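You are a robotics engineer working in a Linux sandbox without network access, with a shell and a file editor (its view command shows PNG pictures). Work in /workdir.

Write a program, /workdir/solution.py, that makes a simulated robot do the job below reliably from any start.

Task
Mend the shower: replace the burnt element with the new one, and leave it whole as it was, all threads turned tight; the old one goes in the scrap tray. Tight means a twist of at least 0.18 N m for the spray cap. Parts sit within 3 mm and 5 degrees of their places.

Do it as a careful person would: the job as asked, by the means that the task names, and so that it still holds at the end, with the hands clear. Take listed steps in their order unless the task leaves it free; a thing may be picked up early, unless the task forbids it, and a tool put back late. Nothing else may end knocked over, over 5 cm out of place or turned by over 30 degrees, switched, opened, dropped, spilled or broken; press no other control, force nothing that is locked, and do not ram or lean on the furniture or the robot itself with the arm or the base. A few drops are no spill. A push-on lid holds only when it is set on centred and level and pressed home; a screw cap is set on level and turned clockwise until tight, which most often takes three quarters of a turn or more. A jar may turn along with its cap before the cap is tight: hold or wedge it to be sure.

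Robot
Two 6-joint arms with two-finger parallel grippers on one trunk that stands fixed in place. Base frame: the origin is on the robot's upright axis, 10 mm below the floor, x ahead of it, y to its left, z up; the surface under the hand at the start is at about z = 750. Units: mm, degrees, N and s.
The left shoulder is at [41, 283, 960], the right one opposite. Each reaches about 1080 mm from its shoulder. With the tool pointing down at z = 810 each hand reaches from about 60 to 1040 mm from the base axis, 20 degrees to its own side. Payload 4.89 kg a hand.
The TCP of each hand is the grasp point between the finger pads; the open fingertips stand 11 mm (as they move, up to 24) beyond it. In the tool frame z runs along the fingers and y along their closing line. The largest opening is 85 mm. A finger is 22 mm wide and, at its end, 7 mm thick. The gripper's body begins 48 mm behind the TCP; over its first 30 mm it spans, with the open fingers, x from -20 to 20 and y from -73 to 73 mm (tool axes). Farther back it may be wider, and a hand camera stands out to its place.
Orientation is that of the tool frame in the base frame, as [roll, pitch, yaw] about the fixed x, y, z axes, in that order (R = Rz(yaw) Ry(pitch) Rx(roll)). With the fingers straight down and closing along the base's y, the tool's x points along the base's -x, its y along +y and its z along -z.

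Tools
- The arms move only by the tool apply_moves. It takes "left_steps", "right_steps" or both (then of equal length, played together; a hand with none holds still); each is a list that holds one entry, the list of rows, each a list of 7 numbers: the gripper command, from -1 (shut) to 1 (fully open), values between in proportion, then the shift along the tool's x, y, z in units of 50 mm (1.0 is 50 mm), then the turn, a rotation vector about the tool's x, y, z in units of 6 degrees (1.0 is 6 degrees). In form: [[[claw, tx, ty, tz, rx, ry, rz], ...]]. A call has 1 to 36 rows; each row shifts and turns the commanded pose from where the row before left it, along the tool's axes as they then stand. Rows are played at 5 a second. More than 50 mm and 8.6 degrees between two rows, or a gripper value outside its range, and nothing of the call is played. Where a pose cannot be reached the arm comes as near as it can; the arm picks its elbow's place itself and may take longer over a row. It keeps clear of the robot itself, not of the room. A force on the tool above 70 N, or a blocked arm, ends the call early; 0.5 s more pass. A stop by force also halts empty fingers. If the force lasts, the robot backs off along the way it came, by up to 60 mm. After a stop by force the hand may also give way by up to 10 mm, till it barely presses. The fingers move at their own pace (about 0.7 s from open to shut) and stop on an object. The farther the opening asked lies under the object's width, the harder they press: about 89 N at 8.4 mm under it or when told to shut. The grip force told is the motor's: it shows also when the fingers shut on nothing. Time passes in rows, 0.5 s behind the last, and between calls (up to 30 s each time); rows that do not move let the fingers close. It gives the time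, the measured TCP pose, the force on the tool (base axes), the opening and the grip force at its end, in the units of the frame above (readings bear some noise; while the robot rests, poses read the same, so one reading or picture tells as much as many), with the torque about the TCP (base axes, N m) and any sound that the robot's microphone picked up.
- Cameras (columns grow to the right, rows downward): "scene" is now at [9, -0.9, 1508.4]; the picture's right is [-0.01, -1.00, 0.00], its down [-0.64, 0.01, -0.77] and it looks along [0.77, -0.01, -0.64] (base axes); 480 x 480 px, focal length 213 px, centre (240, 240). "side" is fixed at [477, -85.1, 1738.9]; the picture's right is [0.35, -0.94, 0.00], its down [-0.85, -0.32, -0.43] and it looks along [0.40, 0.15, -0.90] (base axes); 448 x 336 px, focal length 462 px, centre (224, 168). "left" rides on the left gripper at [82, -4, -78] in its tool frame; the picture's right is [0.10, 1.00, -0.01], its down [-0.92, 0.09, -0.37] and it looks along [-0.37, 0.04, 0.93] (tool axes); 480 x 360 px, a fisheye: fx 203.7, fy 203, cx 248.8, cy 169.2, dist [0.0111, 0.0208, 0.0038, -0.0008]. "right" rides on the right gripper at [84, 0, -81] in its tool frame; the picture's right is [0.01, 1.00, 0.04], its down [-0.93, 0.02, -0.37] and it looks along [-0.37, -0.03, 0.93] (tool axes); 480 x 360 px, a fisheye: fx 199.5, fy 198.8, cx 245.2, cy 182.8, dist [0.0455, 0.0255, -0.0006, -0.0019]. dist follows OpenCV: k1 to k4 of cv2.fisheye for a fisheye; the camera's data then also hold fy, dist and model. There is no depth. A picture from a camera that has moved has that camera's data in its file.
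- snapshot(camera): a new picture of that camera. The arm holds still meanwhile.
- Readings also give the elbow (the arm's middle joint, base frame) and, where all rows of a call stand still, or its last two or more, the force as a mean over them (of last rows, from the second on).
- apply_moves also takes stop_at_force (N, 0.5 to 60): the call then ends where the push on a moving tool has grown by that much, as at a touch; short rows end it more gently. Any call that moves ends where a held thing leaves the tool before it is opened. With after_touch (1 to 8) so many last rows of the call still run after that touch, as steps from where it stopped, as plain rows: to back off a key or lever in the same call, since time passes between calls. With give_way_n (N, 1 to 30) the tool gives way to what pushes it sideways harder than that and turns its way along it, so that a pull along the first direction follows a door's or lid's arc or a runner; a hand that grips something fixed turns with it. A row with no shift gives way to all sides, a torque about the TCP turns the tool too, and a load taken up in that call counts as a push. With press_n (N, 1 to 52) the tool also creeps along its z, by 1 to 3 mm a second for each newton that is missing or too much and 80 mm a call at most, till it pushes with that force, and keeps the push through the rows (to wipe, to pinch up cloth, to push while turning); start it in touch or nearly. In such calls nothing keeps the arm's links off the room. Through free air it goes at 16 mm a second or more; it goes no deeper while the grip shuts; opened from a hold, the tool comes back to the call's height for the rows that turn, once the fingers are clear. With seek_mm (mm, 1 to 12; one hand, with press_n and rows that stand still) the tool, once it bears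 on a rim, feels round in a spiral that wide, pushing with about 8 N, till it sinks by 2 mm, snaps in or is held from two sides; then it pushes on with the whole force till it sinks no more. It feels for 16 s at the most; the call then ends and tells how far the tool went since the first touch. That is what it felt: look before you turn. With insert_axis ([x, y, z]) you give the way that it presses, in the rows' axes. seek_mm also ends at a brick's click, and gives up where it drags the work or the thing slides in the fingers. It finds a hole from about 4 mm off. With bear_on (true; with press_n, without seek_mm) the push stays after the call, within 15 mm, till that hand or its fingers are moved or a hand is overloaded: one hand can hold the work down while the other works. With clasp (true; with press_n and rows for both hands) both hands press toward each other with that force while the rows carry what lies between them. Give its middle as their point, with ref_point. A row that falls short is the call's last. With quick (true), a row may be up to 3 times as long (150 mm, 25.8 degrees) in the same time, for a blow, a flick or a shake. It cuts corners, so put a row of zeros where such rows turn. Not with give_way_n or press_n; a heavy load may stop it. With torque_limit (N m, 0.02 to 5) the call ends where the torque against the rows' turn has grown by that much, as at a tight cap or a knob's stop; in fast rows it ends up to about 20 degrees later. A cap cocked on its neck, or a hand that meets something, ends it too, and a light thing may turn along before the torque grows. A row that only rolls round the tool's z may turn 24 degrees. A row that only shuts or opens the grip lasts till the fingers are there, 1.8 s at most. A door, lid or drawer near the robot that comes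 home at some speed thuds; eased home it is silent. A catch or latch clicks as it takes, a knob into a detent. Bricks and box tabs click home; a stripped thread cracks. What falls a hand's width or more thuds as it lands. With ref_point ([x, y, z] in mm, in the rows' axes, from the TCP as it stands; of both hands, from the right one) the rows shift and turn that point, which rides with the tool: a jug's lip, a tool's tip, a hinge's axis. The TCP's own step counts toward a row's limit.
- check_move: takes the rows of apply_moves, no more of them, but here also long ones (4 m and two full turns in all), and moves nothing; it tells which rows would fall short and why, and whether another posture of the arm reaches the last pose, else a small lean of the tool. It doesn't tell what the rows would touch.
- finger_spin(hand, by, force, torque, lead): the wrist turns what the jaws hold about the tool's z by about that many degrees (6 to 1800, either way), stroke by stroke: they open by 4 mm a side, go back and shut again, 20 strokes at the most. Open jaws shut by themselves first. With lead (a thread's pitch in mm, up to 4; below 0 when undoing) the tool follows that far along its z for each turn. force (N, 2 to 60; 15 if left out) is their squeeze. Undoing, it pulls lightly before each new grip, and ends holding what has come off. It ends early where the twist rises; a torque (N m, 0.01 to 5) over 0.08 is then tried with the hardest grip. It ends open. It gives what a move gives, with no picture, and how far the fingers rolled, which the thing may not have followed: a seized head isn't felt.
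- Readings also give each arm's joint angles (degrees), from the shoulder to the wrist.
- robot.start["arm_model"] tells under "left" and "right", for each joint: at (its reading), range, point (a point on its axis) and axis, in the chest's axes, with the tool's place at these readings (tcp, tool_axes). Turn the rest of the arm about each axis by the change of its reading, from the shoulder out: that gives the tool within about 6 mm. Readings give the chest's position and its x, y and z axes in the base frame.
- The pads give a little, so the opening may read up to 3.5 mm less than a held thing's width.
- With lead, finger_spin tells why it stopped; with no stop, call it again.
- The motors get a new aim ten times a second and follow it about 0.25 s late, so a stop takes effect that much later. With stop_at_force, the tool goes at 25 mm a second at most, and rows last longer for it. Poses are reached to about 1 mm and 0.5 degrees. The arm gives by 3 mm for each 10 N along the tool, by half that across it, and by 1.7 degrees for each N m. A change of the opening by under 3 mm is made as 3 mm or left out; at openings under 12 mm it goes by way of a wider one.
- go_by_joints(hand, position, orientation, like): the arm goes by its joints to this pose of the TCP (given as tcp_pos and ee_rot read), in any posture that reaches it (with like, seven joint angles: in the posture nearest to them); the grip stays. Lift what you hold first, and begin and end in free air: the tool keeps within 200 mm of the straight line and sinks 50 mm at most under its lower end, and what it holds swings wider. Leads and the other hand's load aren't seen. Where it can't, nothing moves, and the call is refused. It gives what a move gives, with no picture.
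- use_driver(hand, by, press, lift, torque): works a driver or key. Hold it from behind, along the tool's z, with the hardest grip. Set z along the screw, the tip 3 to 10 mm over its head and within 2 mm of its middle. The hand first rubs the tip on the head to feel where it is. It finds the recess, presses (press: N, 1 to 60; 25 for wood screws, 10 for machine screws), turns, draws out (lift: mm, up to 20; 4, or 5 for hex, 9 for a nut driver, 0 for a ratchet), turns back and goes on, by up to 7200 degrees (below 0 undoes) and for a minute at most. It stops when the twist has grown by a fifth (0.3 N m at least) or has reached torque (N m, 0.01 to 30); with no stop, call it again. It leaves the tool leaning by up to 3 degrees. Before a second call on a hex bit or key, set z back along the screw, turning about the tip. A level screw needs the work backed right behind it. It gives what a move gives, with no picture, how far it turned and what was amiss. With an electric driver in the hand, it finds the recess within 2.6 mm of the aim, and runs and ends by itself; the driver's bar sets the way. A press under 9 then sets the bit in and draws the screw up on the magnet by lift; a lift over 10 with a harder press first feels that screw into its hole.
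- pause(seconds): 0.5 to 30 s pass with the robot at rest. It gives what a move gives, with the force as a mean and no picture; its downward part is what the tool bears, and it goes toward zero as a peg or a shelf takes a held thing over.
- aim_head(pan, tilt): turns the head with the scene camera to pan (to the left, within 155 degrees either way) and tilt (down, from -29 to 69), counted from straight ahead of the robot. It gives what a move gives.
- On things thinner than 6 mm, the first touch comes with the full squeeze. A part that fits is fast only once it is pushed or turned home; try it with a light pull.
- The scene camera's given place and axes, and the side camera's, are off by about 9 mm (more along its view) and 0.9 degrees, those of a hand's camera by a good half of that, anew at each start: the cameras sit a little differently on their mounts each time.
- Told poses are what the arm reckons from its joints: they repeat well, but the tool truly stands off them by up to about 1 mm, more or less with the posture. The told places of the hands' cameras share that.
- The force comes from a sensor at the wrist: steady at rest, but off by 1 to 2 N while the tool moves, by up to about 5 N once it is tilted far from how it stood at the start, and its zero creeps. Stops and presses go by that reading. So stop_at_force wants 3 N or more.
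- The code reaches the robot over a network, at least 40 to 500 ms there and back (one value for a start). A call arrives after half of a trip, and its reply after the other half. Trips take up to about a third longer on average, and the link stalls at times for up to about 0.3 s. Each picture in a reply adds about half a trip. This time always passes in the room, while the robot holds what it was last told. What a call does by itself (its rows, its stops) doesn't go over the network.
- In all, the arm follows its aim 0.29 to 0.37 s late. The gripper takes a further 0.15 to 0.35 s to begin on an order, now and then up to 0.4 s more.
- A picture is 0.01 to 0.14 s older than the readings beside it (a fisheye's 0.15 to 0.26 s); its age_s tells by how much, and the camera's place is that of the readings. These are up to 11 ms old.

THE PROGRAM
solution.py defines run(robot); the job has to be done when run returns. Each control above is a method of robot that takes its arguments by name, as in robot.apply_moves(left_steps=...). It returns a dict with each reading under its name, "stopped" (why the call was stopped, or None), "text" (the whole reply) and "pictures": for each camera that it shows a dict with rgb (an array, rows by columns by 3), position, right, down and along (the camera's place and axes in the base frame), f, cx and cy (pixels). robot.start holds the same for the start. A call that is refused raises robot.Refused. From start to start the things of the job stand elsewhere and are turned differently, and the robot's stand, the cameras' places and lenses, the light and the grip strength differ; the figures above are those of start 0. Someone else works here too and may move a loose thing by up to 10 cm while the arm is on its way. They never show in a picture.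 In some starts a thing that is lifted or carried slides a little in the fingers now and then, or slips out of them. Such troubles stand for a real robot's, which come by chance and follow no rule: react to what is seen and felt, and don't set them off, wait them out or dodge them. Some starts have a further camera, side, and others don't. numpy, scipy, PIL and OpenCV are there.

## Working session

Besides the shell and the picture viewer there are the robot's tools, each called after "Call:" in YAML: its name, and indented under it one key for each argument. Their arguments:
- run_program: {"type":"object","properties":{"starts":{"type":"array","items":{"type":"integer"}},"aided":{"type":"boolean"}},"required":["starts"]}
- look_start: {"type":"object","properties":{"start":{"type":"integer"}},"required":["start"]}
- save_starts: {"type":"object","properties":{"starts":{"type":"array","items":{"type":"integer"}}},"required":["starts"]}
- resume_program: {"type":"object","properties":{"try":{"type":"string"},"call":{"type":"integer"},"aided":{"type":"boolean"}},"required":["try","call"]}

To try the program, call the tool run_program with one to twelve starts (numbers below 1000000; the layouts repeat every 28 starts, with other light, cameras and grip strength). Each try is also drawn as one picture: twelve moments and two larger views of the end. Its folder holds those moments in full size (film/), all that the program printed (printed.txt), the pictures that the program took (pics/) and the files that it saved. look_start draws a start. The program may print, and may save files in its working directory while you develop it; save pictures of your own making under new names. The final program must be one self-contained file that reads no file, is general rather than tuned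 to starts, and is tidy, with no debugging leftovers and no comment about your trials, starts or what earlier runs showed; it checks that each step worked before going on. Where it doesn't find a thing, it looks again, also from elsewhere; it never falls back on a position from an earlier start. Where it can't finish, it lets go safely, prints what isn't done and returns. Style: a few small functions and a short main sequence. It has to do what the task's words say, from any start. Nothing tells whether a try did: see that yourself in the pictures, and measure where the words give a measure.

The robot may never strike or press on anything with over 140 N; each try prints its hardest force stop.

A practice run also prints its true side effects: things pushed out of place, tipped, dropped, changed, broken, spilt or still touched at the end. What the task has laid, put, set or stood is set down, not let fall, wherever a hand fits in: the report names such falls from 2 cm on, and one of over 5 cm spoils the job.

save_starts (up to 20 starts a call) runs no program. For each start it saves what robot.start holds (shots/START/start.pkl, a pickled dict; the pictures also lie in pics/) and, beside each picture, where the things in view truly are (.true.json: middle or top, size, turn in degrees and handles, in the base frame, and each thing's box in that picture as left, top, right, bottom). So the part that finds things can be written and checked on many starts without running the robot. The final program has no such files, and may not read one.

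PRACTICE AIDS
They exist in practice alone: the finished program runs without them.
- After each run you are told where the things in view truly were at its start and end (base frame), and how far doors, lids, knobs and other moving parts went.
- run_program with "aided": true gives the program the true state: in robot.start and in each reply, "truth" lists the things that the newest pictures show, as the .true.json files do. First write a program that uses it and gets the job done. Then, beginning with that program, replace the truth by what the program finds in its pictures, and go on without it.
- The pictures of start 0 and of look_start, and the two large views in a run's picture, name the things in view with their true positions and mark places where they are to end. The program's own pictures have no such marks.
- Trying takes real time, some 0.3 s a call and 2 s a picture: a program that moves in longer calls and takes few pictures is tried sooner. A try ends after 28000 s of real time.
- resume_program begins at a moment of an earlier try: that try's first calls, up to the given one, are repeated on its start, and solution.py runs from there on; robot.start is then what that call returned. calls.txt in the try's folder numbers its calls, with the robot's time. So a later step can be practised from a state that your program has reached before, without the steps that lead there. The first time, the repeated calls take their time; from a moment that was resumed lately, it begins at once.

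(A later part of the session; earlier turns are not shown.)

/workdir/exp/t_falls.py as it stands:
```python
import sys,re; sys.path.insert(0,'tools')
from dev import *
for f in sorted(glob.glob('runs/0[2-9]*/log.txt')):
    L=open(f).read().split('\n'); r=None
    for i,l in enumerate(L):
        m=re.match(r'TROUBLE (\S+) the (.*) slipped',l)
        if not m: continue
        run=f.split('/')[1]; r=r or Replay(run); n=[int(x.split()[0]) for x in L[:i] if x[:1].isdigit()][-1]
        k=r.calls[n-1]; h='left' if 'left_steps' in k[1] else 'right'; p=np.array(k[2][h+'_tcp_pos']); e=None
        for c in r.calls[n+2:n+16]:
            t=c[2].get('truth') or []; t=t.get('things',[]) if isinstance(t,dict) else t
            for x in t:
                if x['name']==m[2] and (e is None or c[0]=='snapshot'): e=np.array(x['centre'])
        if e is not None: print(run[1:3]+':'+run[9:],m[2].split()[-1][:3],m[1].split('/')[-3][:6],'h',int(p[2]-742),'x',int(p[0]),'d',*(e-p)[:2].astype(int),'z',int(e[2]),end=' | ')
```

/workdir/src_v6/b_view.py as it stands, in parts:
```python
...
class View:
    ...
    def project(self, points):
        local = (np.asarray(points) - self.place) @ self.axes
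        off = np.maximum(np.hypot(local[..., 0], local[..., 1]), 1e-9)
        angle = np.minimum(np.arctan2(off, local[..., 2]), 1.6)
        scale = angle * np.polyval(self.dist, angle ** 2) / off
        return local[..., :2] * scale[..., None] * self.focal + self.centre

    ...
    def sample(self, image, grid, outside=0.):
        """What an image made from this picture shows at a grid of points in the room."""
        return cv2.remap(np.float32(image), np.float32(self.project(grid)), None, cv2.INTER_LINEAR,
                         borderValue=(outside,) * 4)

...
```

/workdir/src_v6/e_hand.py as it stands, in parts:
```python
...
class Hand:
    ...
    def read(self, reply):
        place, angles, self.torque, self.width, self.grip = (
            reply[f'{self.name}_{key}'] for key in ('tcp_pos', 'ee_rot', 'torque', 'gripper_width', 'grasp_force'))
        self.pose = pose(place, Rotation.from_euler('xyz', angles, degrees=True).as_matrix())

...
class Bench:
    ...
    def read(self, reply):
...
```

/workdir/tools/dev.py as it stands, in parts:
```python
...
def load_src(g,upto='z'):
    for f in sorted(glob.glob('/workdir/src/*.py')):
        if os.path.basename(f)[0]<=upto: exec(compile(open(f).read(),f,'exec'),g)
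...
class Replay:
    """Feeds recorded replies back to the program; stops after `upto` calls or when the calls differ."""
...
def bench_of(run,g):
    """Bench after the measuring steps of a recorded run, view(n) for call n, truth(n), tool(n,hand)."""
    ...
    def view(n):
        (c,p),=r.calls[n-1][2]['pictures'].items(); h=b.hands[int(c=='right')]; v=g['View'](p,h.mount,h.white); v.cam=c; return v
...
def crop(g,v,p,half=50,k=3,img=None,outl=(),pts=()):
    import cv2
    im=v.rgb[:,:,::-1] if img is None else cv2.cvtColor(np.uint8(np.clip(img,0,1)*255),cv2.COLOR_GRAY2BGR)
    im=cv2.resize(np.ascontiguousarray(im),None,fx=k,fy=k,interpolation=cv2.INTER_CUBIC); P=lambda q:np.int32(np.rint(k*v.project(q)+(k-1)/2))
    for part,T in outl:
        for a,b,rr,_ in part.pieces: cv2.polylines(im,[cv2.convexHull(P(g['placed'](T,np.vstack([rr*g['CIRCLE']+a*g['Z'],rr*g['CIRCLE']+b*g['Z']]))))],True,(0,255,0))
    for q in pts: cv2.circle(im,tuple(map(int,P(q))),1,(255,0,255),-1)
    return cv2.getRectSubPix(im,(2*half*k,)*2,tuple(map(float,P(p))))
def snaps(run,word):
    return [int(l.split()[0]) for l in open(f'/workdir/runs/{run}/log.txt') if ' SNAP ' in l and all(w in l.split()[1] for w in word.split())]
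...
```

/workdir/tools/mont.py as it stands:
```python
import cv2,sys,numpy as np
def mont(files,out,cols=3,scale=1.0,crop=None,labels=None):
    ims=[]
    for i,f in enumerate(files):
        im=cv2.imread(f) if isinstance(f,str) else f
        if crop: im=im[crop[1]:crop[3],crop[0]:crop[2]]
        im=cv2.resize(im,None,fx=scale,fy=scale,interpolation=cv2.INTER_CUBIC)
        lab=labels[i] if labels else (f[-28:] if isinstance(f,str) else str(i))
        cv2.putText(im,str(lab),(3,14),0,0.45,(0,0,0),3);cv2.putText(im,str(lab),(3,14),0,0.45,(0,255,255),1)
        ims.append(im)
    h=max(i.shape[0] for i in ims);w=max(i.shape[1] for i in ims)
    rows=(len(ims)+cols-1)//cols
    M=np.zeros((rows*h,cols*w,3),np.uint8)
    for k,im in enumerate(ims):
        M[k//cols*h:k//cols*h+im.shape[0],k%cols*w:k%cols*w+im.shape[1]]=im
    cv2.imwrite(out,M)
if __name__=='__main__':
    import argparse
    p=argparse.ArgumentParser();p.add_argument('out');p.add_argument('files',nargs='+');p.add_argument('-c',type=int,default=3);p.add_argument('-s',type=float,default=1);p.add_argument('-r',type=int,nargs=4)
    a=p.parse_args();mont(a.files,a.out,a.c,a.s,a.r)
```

View /tmp/m.png

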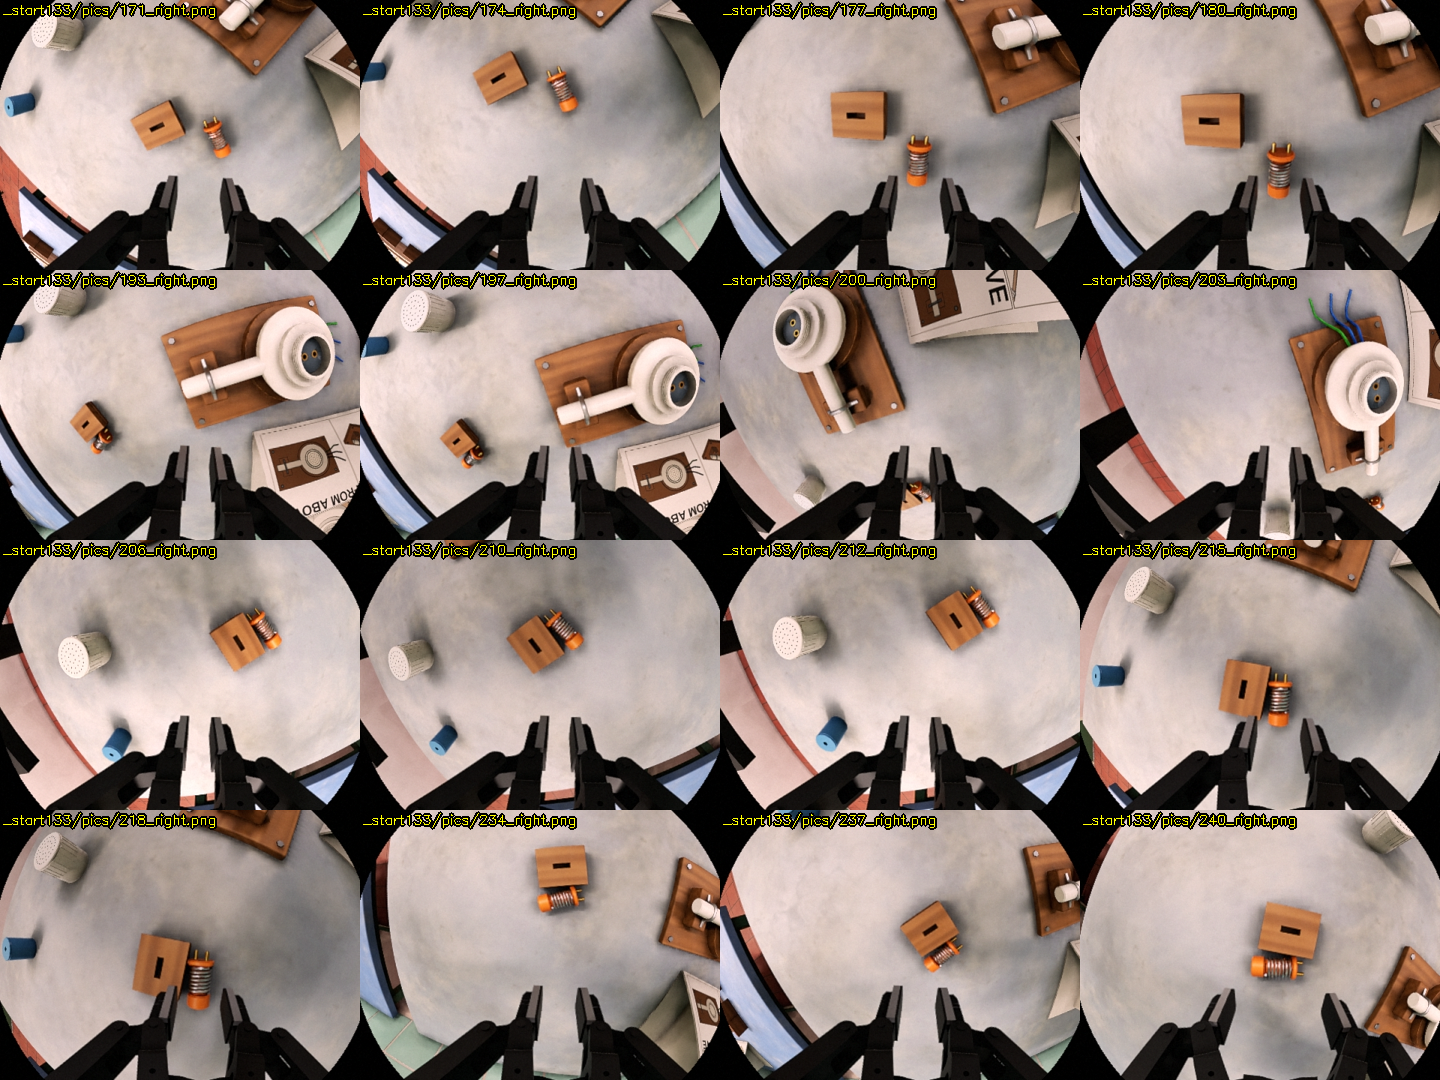

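```bash
cd /workdir && cat src/b_view.py | head -60; cat > exp/t133.py <<'E'
import sys; sys.path.insert(0,'tools')
from dev import *
import cv2
g={}; load_src(g)
ims=[];lab=[]
for n in '023 155 171 180 193 206 218 234 240 243 255 266 383 426'.split():
    f=f'runs/038_start133/pics/{n}_right'
    p=json.load(open(f+'.json')); p['rgb']=cv2.imread(f+'.png')[:,:,::-1].copy()
    v=g['View'](p,np.zeros(6),np.ones(3))
    grid=g['patch'](np.array([860,-450,752.]),130,1)
    im=np.uint8(v.sample(v.rgb,grid))[::-1,::-1,::-1].copy(); cv2.drawMarker(im,(144,131),(0,255,0))
    ims.append(im); lab.append(n)
mont(ims,'/tmp/m.png',5,1,labels=lab)
E
python3 exp/t133.py
```

```text
# ---------------------------------------------------------------- cameras

def blur(image, sigma):
    return cv2.GaussianBlur(np.float32(image), (0, 0), sigma)


def disc(radius):
    return cv2.getStructuringElement(cv2.MORPH_ELLIPSE, (2 * radius + 1,) * 2)


def patch(centre, reach, step, across=X, along=Y):
    """A square grid of points about a centre."""
    s = np.arange(-reach, reach + step / 2, step)
    return centre + s[:, None, None] * across + s[None, :, None] * along


class View:
    """A picture of a hand's fisheye camera, with the correction of its seat and its white."""

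    def __init__(self, picture, mount, white):
        self.rgb = np.ascontiguousarray(picture['rgb'], np.uint8)
        self.grey = np.float32(self.rgb).mean(2)
        self.mount, self.white = mount, white
        self.told = frame(picture['position'], picture['right'], picture['along'])
        self.focal = np.array([picture['f'], picture['fy']])
        self.centre = np.array([picture['cx'], picture['cy']]) - .5
        self.dist = np.r_[np.array(picture['dist'])[::-1], 1.]
        self.correct()

    def correct(self):
        seat = nudged(self.told, self.mount)
        self.place, self.axes = origin(seat), seat[:3, :3]

    def project(self, points):
        local = (np.asarray(points) - self.place) @ self.axes
        off = np.maximum(np.hypot(local[..., 0], local[..., 1]), 1e-9)
        angle = np.minimum(np.arctan2(off, local[..., 2]), 1.6)
        scale = angle * np.polyval(self.dist, angle ** 2) / off
        return local[..., :2] * scale[..., None] * self.focal + self.centre

    def rays(self, pixels):
        flat = (np.asarray(pixels, float) - self.centre) / self.focal
        angles = np.linspace(0, 1.6, 801)
        angle = np.interp(norm(flat, axis=-1), angles * np.polyval(self.dist, angles ** 2), angles)[..., None]
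        return np.concatenate([unit(flat) * np.sin(angle), np.cos(angle)], axis=-1) @ self.axes.T

    def sample(self, image, grid, outside=0.):
        """What an image made from this picture shows at a grid of points in the room."""
        return cv2.remap(np.float32(image), np.float32(self.project(grid)), None, cv2.INTER_LINEAR,
                         borderValue=(outside,) * 4)

    def lit(self):
        """The pixels that are clear of the black fingers and corners."""
        dark = cv2.morphologyEx(np.uint8(blur(self.rgb.max(2), 1) < 35), cv2.MORPH_OPEN, disc(3))
        return cv2.dilate(dark, disc(7)) == 0
```

View /tmp/m.png

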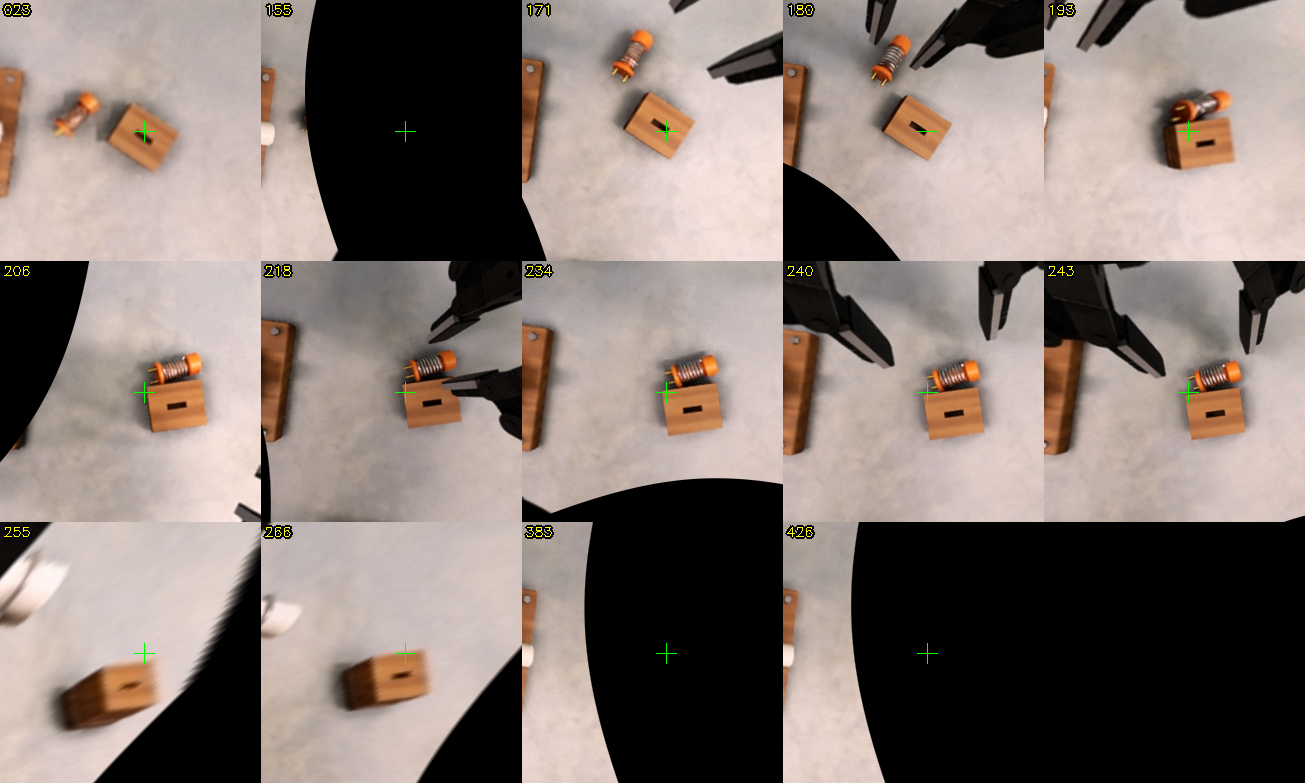

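```bash
cd /workdir && time python3 exp/t_falls.py 2>&1 | tr '|' '\n' | sed 's/^ //' | sort -k2,2 -k5,5n | awk '{printf "%s | ", $0}'
```

```text
33:81 cup bring h 80 x 630 d 21 -44 z 750  | 34:86 cup bring h 83 x 723 d 1 10 z 765  | 32:54 cup draw_b h 93 x 569 d 2 4 z 770  | 23:51 cup bring h 98 x 599 d 9 -8 z 777  | 36:107 cup bring h 138 x 629 d -49 281 z 768  | 20:0 cup bring h 189 x 750 d -9 -34 z 769  | 37:120 cup bring h 198 x 664 d -188 453 z 19  | 34:92 cup bring h 199 x 715 d 173 202 z 759  | 33:54 cup bring h 202 x 669 d -51 -200 z 762  | 21:32 cup bring h 221 x 754 d 18 -2 z 750  | 36:110 cup bring h 231 x 776 d 177 -47 z 770  | 33:76 cup bring h 236 x 675 d 97 56 z 768  | 35:97 cup bring h 236 x 790 d -117 142 z 770  | 34:92 cup bring h 271 x 689 d -700 -293 z 19  | 35:101 ele bring h 75 x 662 d -4 -70 z 755  | 32:50 ele draw_b h 80 x 723 d 12 -19 z 757  | 35:101 ele bring h 101 x 644 d -81 -47 z 755  | 22:42 ele show_f h 111 x 590 d 232 -59 z 743  | 22:46 ele bring h 111 x 708 d -21 24 z 755  | 34:86 ele show_f h 114 x 540 d -42 -138 z 749  | 34:86 ele show_f h 115 x 540 d 346 -273 z 9  | 24:57 ele show_f h 117 x 540 d 68 96 z 749  | 21:48 ele show_f h 124 x 540 d 36 21 z 761  | 34:86 ele measur h 124 x 540 d -22 -81 z 749  | 33:76 ele show_f h 128 x 540 d -41 15 z 761  | 34:86 ele measur h 128 x 540 d 1 -81 z 749  | 35:86 ele measur h 128 x 601 d -799 61 z 9  | 21:48 ele measur h 138 x 540 d 4 -108 z 761  | 37:117 ele look_a h 162 x 855 d 43 10 z 742  | 22:37 ele bring h 164 x 657 d -33 -51 z 756  | 22:38 ele bring h 165 x 659 d -1 -91 z 749  | 24:58 ele lift_o h 169 x 851 d 0 0 z 834  | 37:119 ele look_a h 174 x 742 d -31 -49 z 756  | 35:97 ele bring h 177 x 725 d 32 77 z 763  | 20:21 ele bring h 187 x 729 d 29 -76 z 744  | 32:63 ele bring h 202 x 575 d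 -70 -41 z 756  | 36:109 ele bring h 205 x 727 d 51 -54 z 743  | 24:57 ele bring h 284 x 862 d -51 -182 z 749  | 24:60 ele bring h 288 x 833 d -4 -77 z 744  | 21:48 ele look_a h 292 x 825 d -38 -12 z 761  | 22:52 ele bring h 348 x 685 d -78 32 z 762  | 24:60 ele bring h 371 x 678 d 77 -304 z 744  | 22:52 ele show_f h 374 x 690 d 148 -56 z 762  | 
real	0m7.076s
user	0m1.265s
sys	0m1.210s
```

```bash
cd /workdir && grep -l "MOVED scrap tray" runs/*/log.txt | wc -l; grep -h "MOVED scrap tray" runs/*/log.txt | cut -c1-150 | tail -8; cat > exp/t_seek.py <<'E'
import sys,re; sys.path.insert(0,'tools')
from dev import *
for f in sorted(glob.glob('runs/03[2-9]*/log.txt')):
    L=open(f).read().split('\n')
    for i,l in enumerate(L):
        if 'seek_mm' in l and 'it sank and bears' not in l:
            run=f.split('/')[1]; r=Replay(run); n=int(l.split()[0]); k=r.calls[n-1]; h='left' if 'left_steps' in k[1] else 'right'
            a=r.calls[n-2][2]; b=k[2]
            ex=[x for x in b['text'].split('\n') if 'reach' in x]
            print(run[1:3]+':'+run[9:],l.split()[2][4:7],h[0],'dt %.0f'%(b['time_s']-a['time_s']),'dyaw %.1f'%(b[h+'_ee_rot'][2]-a[h+'_ee_rot'][2]),np.array(b[h+'_tcp_pos'])-a[h+'_tcp_pos'],'J',np.int32(a[h+'_joint angles'])[[3,6]],(b['stopped'] or '')[19:60],ex[0][:110] if ex else '')
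E
python3 exp/t_seek.py
```

```text
3
   !! MOVED scrap tray base [793. 442. 754.] 0 -> [801. 440. 755.] 0 at 146 scrap_burnt/set_down/lower/feel
   !! MOVED scrap tray base [801. 440. 755.] 0 -> [797. 437. 755.] 0 at 147 scrap_burnt/set_down/let_go/release/jaws
   !! MOVED scrap tray base [802. 158. 751.] 0 -> [807. 156. 751.] 0 at 157 scrap_burnt/set_down/lower/feel
   !! MOVED scrap tray base [748. 408. 757.] 0 -> [756. 407. 757.] 0 at 112 scrap_burnt/set_down/lower/feel
32:50 ele r dt 17 dyaw 1.0 [ 0.3  0.9 -0.1] J [ 36 -31]  
32:50 cup r dt 17 dyaw -0.9 [ 1.7 -1.   0.1] J [38 18]  
32:63 cup r dt 17 dyaw 359.7 [1.  0.8 0. ] J [32 17]  
32:63 cap r dt 17 dyaw 0.3 [ 0.1  0.  -1.6] J [  30 -102]  right hand out of reach, approached as far as the arm can: row 10 (row 10: the arm is stretched; short by 0.0 
32:64 cap l dt 18 dyaw -2.0 [-0.2 -0.6 -4.1] J [49  5]  
32:65 ele r dt 17 dyaw -1.6 [0.7 0.6 0.1] J [28  7]  
32:66 ele r dt 17 dyaw -4.1 [-1.4  0.5  0. ] J [43 28]  
32:67 cup l dt 18 dyaw 356.4 [ 0.3 -0.4  0.3] J [42 15]  
32:68 ele l dt 18 dyaw 0.2 [-1.9  2.8 -0.6] J [28  9]  
32:68 cup l dt 18 dyaw -359.9 [-2.2  0.2 -0.1] J [31 18]  
32:69 ele l dt 18 dyaw -2.1 [-0.8  1.  -0.2] J [  36 -160]  
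32:69 cup l dt 18 dyaw -0.7 [-1. -1.  0.] J [38 98]  
32:69 cap l dt 18 dyaw -0.2 [-0.2  0.1 -0.2] J [ 37 168]  
32:70 ele l dt 17 dyaw 0.6 [-2.4 -2.1  0.1] J [16 27]  
32:70 cap l dt 18 dyaw -1.5 [-1.2 -0.4 -6.9] J [ 27 129]  
32:71 ele r dt 17 dyaw -1.1 [-0.5 -2.8  0. ] J [39 19]  
32:72 cup l dt 17 dyaw 355.6 [-1.8 -1.2  0.5] J [54  4]  
33:54 cup l dt 18 dyaw 357.4 [-1.4 -1.3  0.1] J [54  9]  
33:54 cap l dt 18 dyaw -1.0 [-0.2  0.3 -0.9] J [ 54 129]  
33:74 ele l dt 18 dyaw -2.1 [-2.9 -0.1 -0.7] J [ 55 -28]  
33:76 cup r dt 18 dyaw 2.0 [-1.5  0.1 -0.3] J [24  9]  
33:76 cap r dt 18 dyaw -3.5 [-0.2 -0.9 -1.6] J [  27 -107]  right hand out of reach, approached as far as the arm can: row 10 (row 10: the arm is stretched; short by 0.0 
33:77 cup r dt 18 dyaw -0.6 [-2.7 -0.4 -0.2] J [44  6]  
33:77 cap r dt 17 dyaw 1.4 [ 0.1  0.3 -1.4] J [  43 -113]  
33:78 cup r dt 17 dyaw 2.5 [ 0.  -1.2 -0.8] J [ 39 -82]  
33:78 cap r dt 18 dyaw -2.5 [ 0.2  0.3 -0.9] J [  37 -162]  
33:79 cap r dt 18 dyaw -0.2 [ 0.7 -1.8 -5. ] J [  38 -104]  
33:80 ele r dt 18 dyaw -1.4 [-4.8  2.  -2.9] J [49 22]  
33:80 cup r dt 18 dyaw 0.1 [ 0.5 -0.4 -1.5] J [49  1]  
33:80 cap r dt 18 dyaw -0.6 [ 1.1 -1.5 -2.1] J [  47 -118]  
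33:82 cup l dt 17 dyaw -1.7 [ 2.  -1.4  0. ] J [54  9]  
34:73 ele r dt 17 dyaw -2.0 [ 3.5  0.1 -0.5] J [ 68 -17]  
34:73 cup r dt 17 dyaw -359.5 [-1.6 -2.  -0.2] J [65  1]  
34:77 ele r dt 17 dyaw -1.2 [-6.2  1.5 -0.9] J [33  3]  
34:81 cap r dt 18 dyaw -0.3 [ 0.4  0.5 -0.3] J [  56 -111]  
34:84 ele l dt 18 dyaw 2.5 [-3.9  0.   0. ] J [31 19]  
34:84 cap l dt 18 dyaw -3.0 [ 0.2 -0.8 -1.1] J [ 37 134]  
34:85 ele r dt 17 dyaw 0.2 [-1.5 -0.3  0. ] J [ 54 -25]  
34:85 cup r dt 18 dyaw -357.5 [ 1.6 -0.1  0.2] J [53  8]  
34:88 ele l dt 17 dyaw 2.4 [ 0.8 -0.7 -0.7] J [39 82]  
34:88 cap l dt 17 dyaw -4.7 [-0.3 -0.7 -2.2] J [ 33 137]  
34:89 ele l dt 18 dyaw -0.9 [-0.1 -3.1 -0.5] J [44 14]  
34:89 cup l dt 18 dyaw 358.8 [0.5 0.4 0.3] J [50 16]  
34:90 ele r dt 17 dyaw -2.4 [-2.4 -0.4 -0.5] J [49 25]  
34:90 cup r dt 17 dyaw 0.9 [ 0.8 -1.6  0.2] J [51  9]  
34:91 cup r dt 17 dyaw 359.0 [-2.1 -0.1 -0.8] J [32 17]  
34:93 ele r dt 18 dyaw 0.2 [ 1.9  0.2 -2.7] J [  28 -152]  
34:93 cup r dt 17 dyaw -0.7 [-1.6 -0.6  0.2] J [ 30 -99]  
35:100 cup l dt 18 dyaw 357.9 [-1.5  0.8  0.2] J [54  4]  
35:101 ele r dt 17 dyaw -1.4 [ 1.  -0.2  0.1] J [ 65 -18]  
35:102 ele l dt 17 dyaw -3.0 [ 1.7  2.3 -3.4] J [  56 -163]  
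35:102 cup l dt 17 dyaw -0.7 [ 0.   0.4 -4.1] J [ 55 -73]  
35:85 cup r dt 17 dyaw 1.4 [-1.7  1.2  0.3] J [53  8]  
35:94 cap r dt 18 dyaw -3.1 [-0.3 -0.1 -1.5] J [  43 -107]  
35:95 ele l dt 18 dyaw -2.6 [-1.2 -3.2 -2.4] J [36 28]  
35:96 ele l dt 18 dyaw -0.5 [-1.7  3.5 -6. ] J [36 31]  
35:96 cup l dt 17 dyaw -0.4 [ 0.8 -0.1  0.5] J [32 18]  
35:96 cap l dt 17 dyaw -3.5 [ 0.5 -0.2 -2. ] J [ 30 138]  left hand out of reach, approached as far as the arm can: row 10 (row 10: the arm can't take that pose from th
35:98 ele l dt 17 dyaw -0.4 [-2.6 -2.3  0. ] J [ 25 -20]  
35:98 cap l dt 17 dyaw -4.0 [ 1.5 -0.8 -2. ] J [26  0]  left hand out of reach, approached as far as the arm can: row 10 (row 10: the arm is stretched; short by 0.0 m
35:99 cup r dt 18 dyaw 1.2 [-1.6 -2.1  0. ] J [39 18]  
36:105 cup r dt 18 dyaw -358.3 [ 1.3 -0.7  0. ] J [44  6]  
36:105 cap r dt 17 dyaw -2.2 [-0.3 -0.2 -1.5] J [  44 -113]  
36:107 ele r dt 18 dyaw 1.0 [-0.4 -1.5 -0.9] J [37 12]  
36:109 cap r dt 17 dyaw -1.4 [-0.2 -0.1 -0.4] J [  55 -161]  
36:110 ele l dt 17 dyaw 0.9 [-3.6  1.2 -1.1] J [51 12]  
36:110 cap l dt 17 dyaw -3.8 [-0.1 -0.5 -1.3] J [ 54 129]  
36:112 ele l dt 18 dyaw 1.3 [-2.3  1.7 -4.4] J [33  9]  
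36:112 cap l dt 17 dyaw -2.2 [-1.   1.4 -0.6] J [ 37 134]  
36:114 cup r dt 18 dyaw -0.1 [-3.  -0.4  0.1] J [47 11]  
37:104 cup r dt 17 dyaw 1.1 [-2.2 -1.3 -0.1] J [29 98]  
37:104 cap r dt 17 dyaw -5.2 [ 2.4 -0.9 -2.7] J [29 33]  right hand out of reach, approached as far as the arm can: row 10 (row 10: the arm is stretched; short by 0.0 
37:108 cup r dt 17 dyaw 0.4 [ 0.2 -0.4  0.1] J [ 48 -83]  
37:118 cap r dt 18 dyaw -0.3 [ 0.4 -0.1 -1.1] J [  50 -110]  
37:119 cup r dt 17 dyaw -2.1 [1.2 0.3 0.4] J [30 17]  
37:121 cup r dt 18 dyaw 3.8 [ 1.2 -0.5 -0.8] J [ 30 104]  
37:121 cap r dt 17 dyaw -4.0 [ 1.1 -0.6 -2.4] J [29 39]  right hand out of reach, approached as far as the arm can: row 10 (row 10: the arm is stretched; short by 0.0 
37:122 cup r dt 17 dyaw -356.8 [-0.7 -0.9 -0.6] J [43 12]  
37:122 cap r dt 17 dyaw 0.3 [-0.1  0.2 -1.3] J [  42 -108]  
37:124 ele l dt 18 dyaw 0.0 [-0.9 -0.5 -0.5] J [31 14]  
37:124 cap l dt 18 dyaw 3.1 [ 1.9  0.1 -1. ] J [30 38]  left hand out of reach, approached as far as the arm can: row 10 (row 10: the arm is stretched; short by 0.0 m
37:125 cup l dt 17 dyaw -359.7 [-1.2 -0.1  0.1] J [38 18]  
37:125 cap l dt 17 dyaw -3.6 [-0.6  0.5 -1. ] J [ 38 138]  
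39:126 ele l dt 17 dyaw 0.9 [-1.4 -2.4 -0.3] J [21 26]  
39:126 cap l dt 10 dyaw -5.1 [ 2.  -3.9 -1.8] J [ 27 130] left hand): the force on the tool passed  
39:133 cup r dt 18 dyaw -355.4 [-1.5 -1.7  0.1] J [44  6]  
39:136 cup r dt 17 dyaw 0.7 [-2.3 -0.4 -0.1] J [48  1]  
39:136 cap r dt 17 dyaw -3.0 [ 0.  -0.8 -1.4] J [  47 -118]  
```

```bash
cd /workdir && cat exp/t_meet2.py exp/mk_rcache.py; ls rcache 2>/dev/null | wc -l; cat tools/ed.py; sed -n 1,60p src/d_parts.py
```

```text
import sys; sys.path.insert(0,'tools')
from dev import *
from multiprocessing import Pool
load_src(globals()); cv2.setNumThreads(1)
R0=Replay('033_start81')
def job(f):
    d=pickle.load(open(f,'rb')); b=Bench(R0); r=Relief.__new__(Relief); r.__dict__=d; r.glass=0*r.height; r.settle(np.zeros(3),X,(0,0),0); b.relief=r; b.table=r.cells[0,0,2]; b.leeway=5
    b.socket=down(at_height(d['truth']['spray cap']['centre'],b.table+72)); b.tray=pose([x for n,x in d['truth'].items() if n=='scrap tray'][0]['centre']); b.worker=w=b.nearer(origin(b.socket)); h=w.other; b.new=e=Element(1.); b.parts=[e]
    t=d['truth']['new element']; r.settle(np.array(t['centre']),X,(55,55),25)
    rec=[]
    def follow(s,poses):
        rec.append((s.room(poses,False).min(),arm_posture(s.side,poses)[0].min(),sys._getframe(2).f_code.co_name)); s.pose=poses[-1]
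        if s.load: s.load.pose=s.pose@s.hold
    Hand.follow=follow; Hand.look=lambda s:None; Hand.jaws=lambda s,o:None; globals()['inspect']=lambda h:None
    Element.fit=lambda s,v,T,st:(1,T); Element.pin_roll=lambda *a:0
    def take(s,p,g): s.move(g); s.load,s.hold=p,in_jaws(inv(s.pose)@p.pose,p)
    Hand.take=take
    w.pose=down([480,400*w.side,1125]); h.pose=down([480,400*h.side,1125]); h.load=e; sg=1-2*(len(d["truth"])%2); h.hold=in_jaws(frame([29*sg,0,14],-Z,-sg*X),e); e.pose=h.pose@h.hold
    t0=time.time(); P=meeting_place(b); dt=time.time()-t0; err=''
    try:
        hand_over(h); measure_element(w); b.yaws=free_yaws(w,origin(b.socket)+62*Z); bring(w,roomiest(w,[b.seat(e)@turn(a*Z) for a in(0,90,180,270)]),38)
    except Trouble as x: err=str(x)+str(len(rec))
    return f.split('start')[1][:-4],*np.int32(origin(P)-b.table*Z),round(heading(P[:3,0])),'r',int(min(x[0] for x in rec)),'s',int(min(x[1] for x in rec)),err
o=Pool(2).map(job,sorted(glob.glob('rcache/*.pkl')),1)
for x in o:
    if x[6]<5 or x[8]<1 or x[9]: print(*x,end=' | ')
print(np.percentile([x[1:5] for x in o],[10,30,50,70,90],axis=0).T)
# caches through/seen counts of the relief for each recorded run: rcache/RUN.pkl
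import sys; sys.path.insert(0,'tools')
from dev import *
from multiprocessing import Pool
g={}
for f in sorted(glob.glob('src/*.py')):
    exec(open(f).read().replace("        self.plainness = ","        self.dbg=dict(through=np.float16(through),seen=np.float16(seen),solid=solid,leaf=before_leaflet(points, layers),sight=on_sight_lines(points, eyes, layers),points=points)\n        self.plainness = "),g)
g['cv2'].setNumThreads(1)
def job(run):
    if os.path.exists(f'rcache/{run}.pkl'): return
    try:
        b=g['Bench'](Replay(run)); g['survey_table'](b); d=b.relief.__dict__; del d['air']; d['truth']=all_truth(run); pickle.dump(d,open(f'rcache/{run}.pkl','wb'))
    except BaseException as e: print(run,repr(e))
runs={}
for f in sorted(glob.glob('runs/0[2-9]*/calls.pkl')): runs[f.split('start')[1]]=f.split('/')[1]
Pool(2).map(job,list(runs.values()),1)
64
def sub(f,old,new):
    p='/workdir/src/'+f+'.py' if '/' not in f else f; s=open(p).read(); assert s.count(old)==1,(f,s.count(old),old[:60]); open(p,'w').write(s.replace(old,new))
def span(f,a,b,new):
    p='/workdir/src/'+f+'.py' if '/' not in f else f; s=open(p).read(); i=s.index(a); j=s.index(b,i+1) if b else len(s); open(p,'w').write(s[:i]+new+s[j:])


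# ---------------------------------------------------------------- the parts, by their looks

SPRAY_HOLES = np.array([r * level(360 * k / n) for r, n in ((6, 6), (13, 12), (20, 24)) for k in range(n)])
CIRCLE = np.array([level(a) for a in range(0, 360, 15)])
PINS = 7. * np.array([X, -X])
FAINT, LIKELY, MATCH, SURE = .4, .5, .6, .68  # grades of agreement between a part and a picture
# The shifts and turns that are left free when a pose is fitted.
STANDING, LYING, ASKEW, AXIAL = (2, 2, 0, 0, 0, 0), (0, 3, 3, 8, 0, 0), (2, 2, 0, 4, 4, 0), (0, 0, 2, 0, 0, 0)


def placed(T, points):
    return points @ T[:3, :3].T + origin(T)


def likeness(image, stencil, mask):
    """How well the masked part of a stencil correlates with an image, at each of its places."""
    stencil = np.float32((stencil - stencil[mask].mean()) * mask)
    mean, square = (cv2.filter2D(i, -1, np.float32(mask / mask.sum())) for i in (image, image ** 2))
    return cv2.filter2D(image, -1, stencil / norm(stencil)) / np.sqrt(mask.sum() * (square - mean ** 2 + .01))


class Part:
    """A round part of the shower, made of cylinders: from, to (counted from its top), radius, tone.

    In its seat its top stands `rise` over the socket. A hand takes it from above with the TCP `depth` under its top,
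    or crosswise at its `waist`."""

    def __init__(self, size):
        self.size, self.pose = size, None
        self.astray = self.hemmed_in = self.upturned = False
        self.length, self.rise, self.waist = size * np.array([self.length, self.rise, self.waist])
        self.pieces = np.array(self.pieces) * [size, size, size, 1]
        self.width, self.radius = 2 * self.pieces[0, 2], self.pieces[:, 2].max()
        self.to_middle = pose(self.length / 2 * Z)

    @property
    def middle(self):
        return origin(self.pose @ self.to_middle)

    @property
    def stands(self):
        return axis(self.pose)[2] < -.9

    def span(self, grip):
        """How wide the part is along the closing line of a hand."""
        return self.length if abs(axis(self.pose) @ grip[:3, 1]) > .7 else self.width

    def lying(self, middle, degrees):
        return frame(middle, Z, level(degrees)) @ inv(self.to_middle)

    def drawing(self, view, T, corner, shape):
        """The part's tones as a view would show them, three times enlarged."""
        canvas, eye = np.zeros(shape, np.float32), (view.place - origin(T)) @ axis(T)
        for start, end, radius, tone in sorted(self.pieces, key=lambda p: -abs(np.clip(eye, p[0], p[1]) - eye)):
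            rims = placed(T, np.vstack([radius * CIRCLE + start * Z, radius * CIRCLE + end * Z]))
            outline = cv2.convexHull(np.int32(16 * (3 * (view.project(rims) - corner) + 1)))
            cv2.fillConvexPoly(canvas, outline, tone, shift=4)
        return canvas
```

```bash
cd /workdir && cat > exp/t_wire.py <<'E'
import sys; sys.path.insert(0,'tools')
from dev import *
import cv2
g={}; load_src(g)
run='039_start133'; b,view,truth,tool=bench_of(run,g)
ims=[];lab=[]
c=np.array([885,-100,b.table+30.])
for n in snaps(run,'survey'):
    v=view(n); p=v.project(c)
    if not(40<p[0]<440 and 40<p[1]<320): continue
    ims.append(crop(g,v,c,40,4,pts=[np.array([885,-110+30*k,b.table+h]) for h in range(0,80,10) for k in (0,1)])); lab.append('%d %s'%(n,np.int32(v.place-c)))
mont(ims[:8],'/tmp/m.png',4,1,labels=lab)
E
python3 exp/t_wire.py
```

```text
(no output)
```

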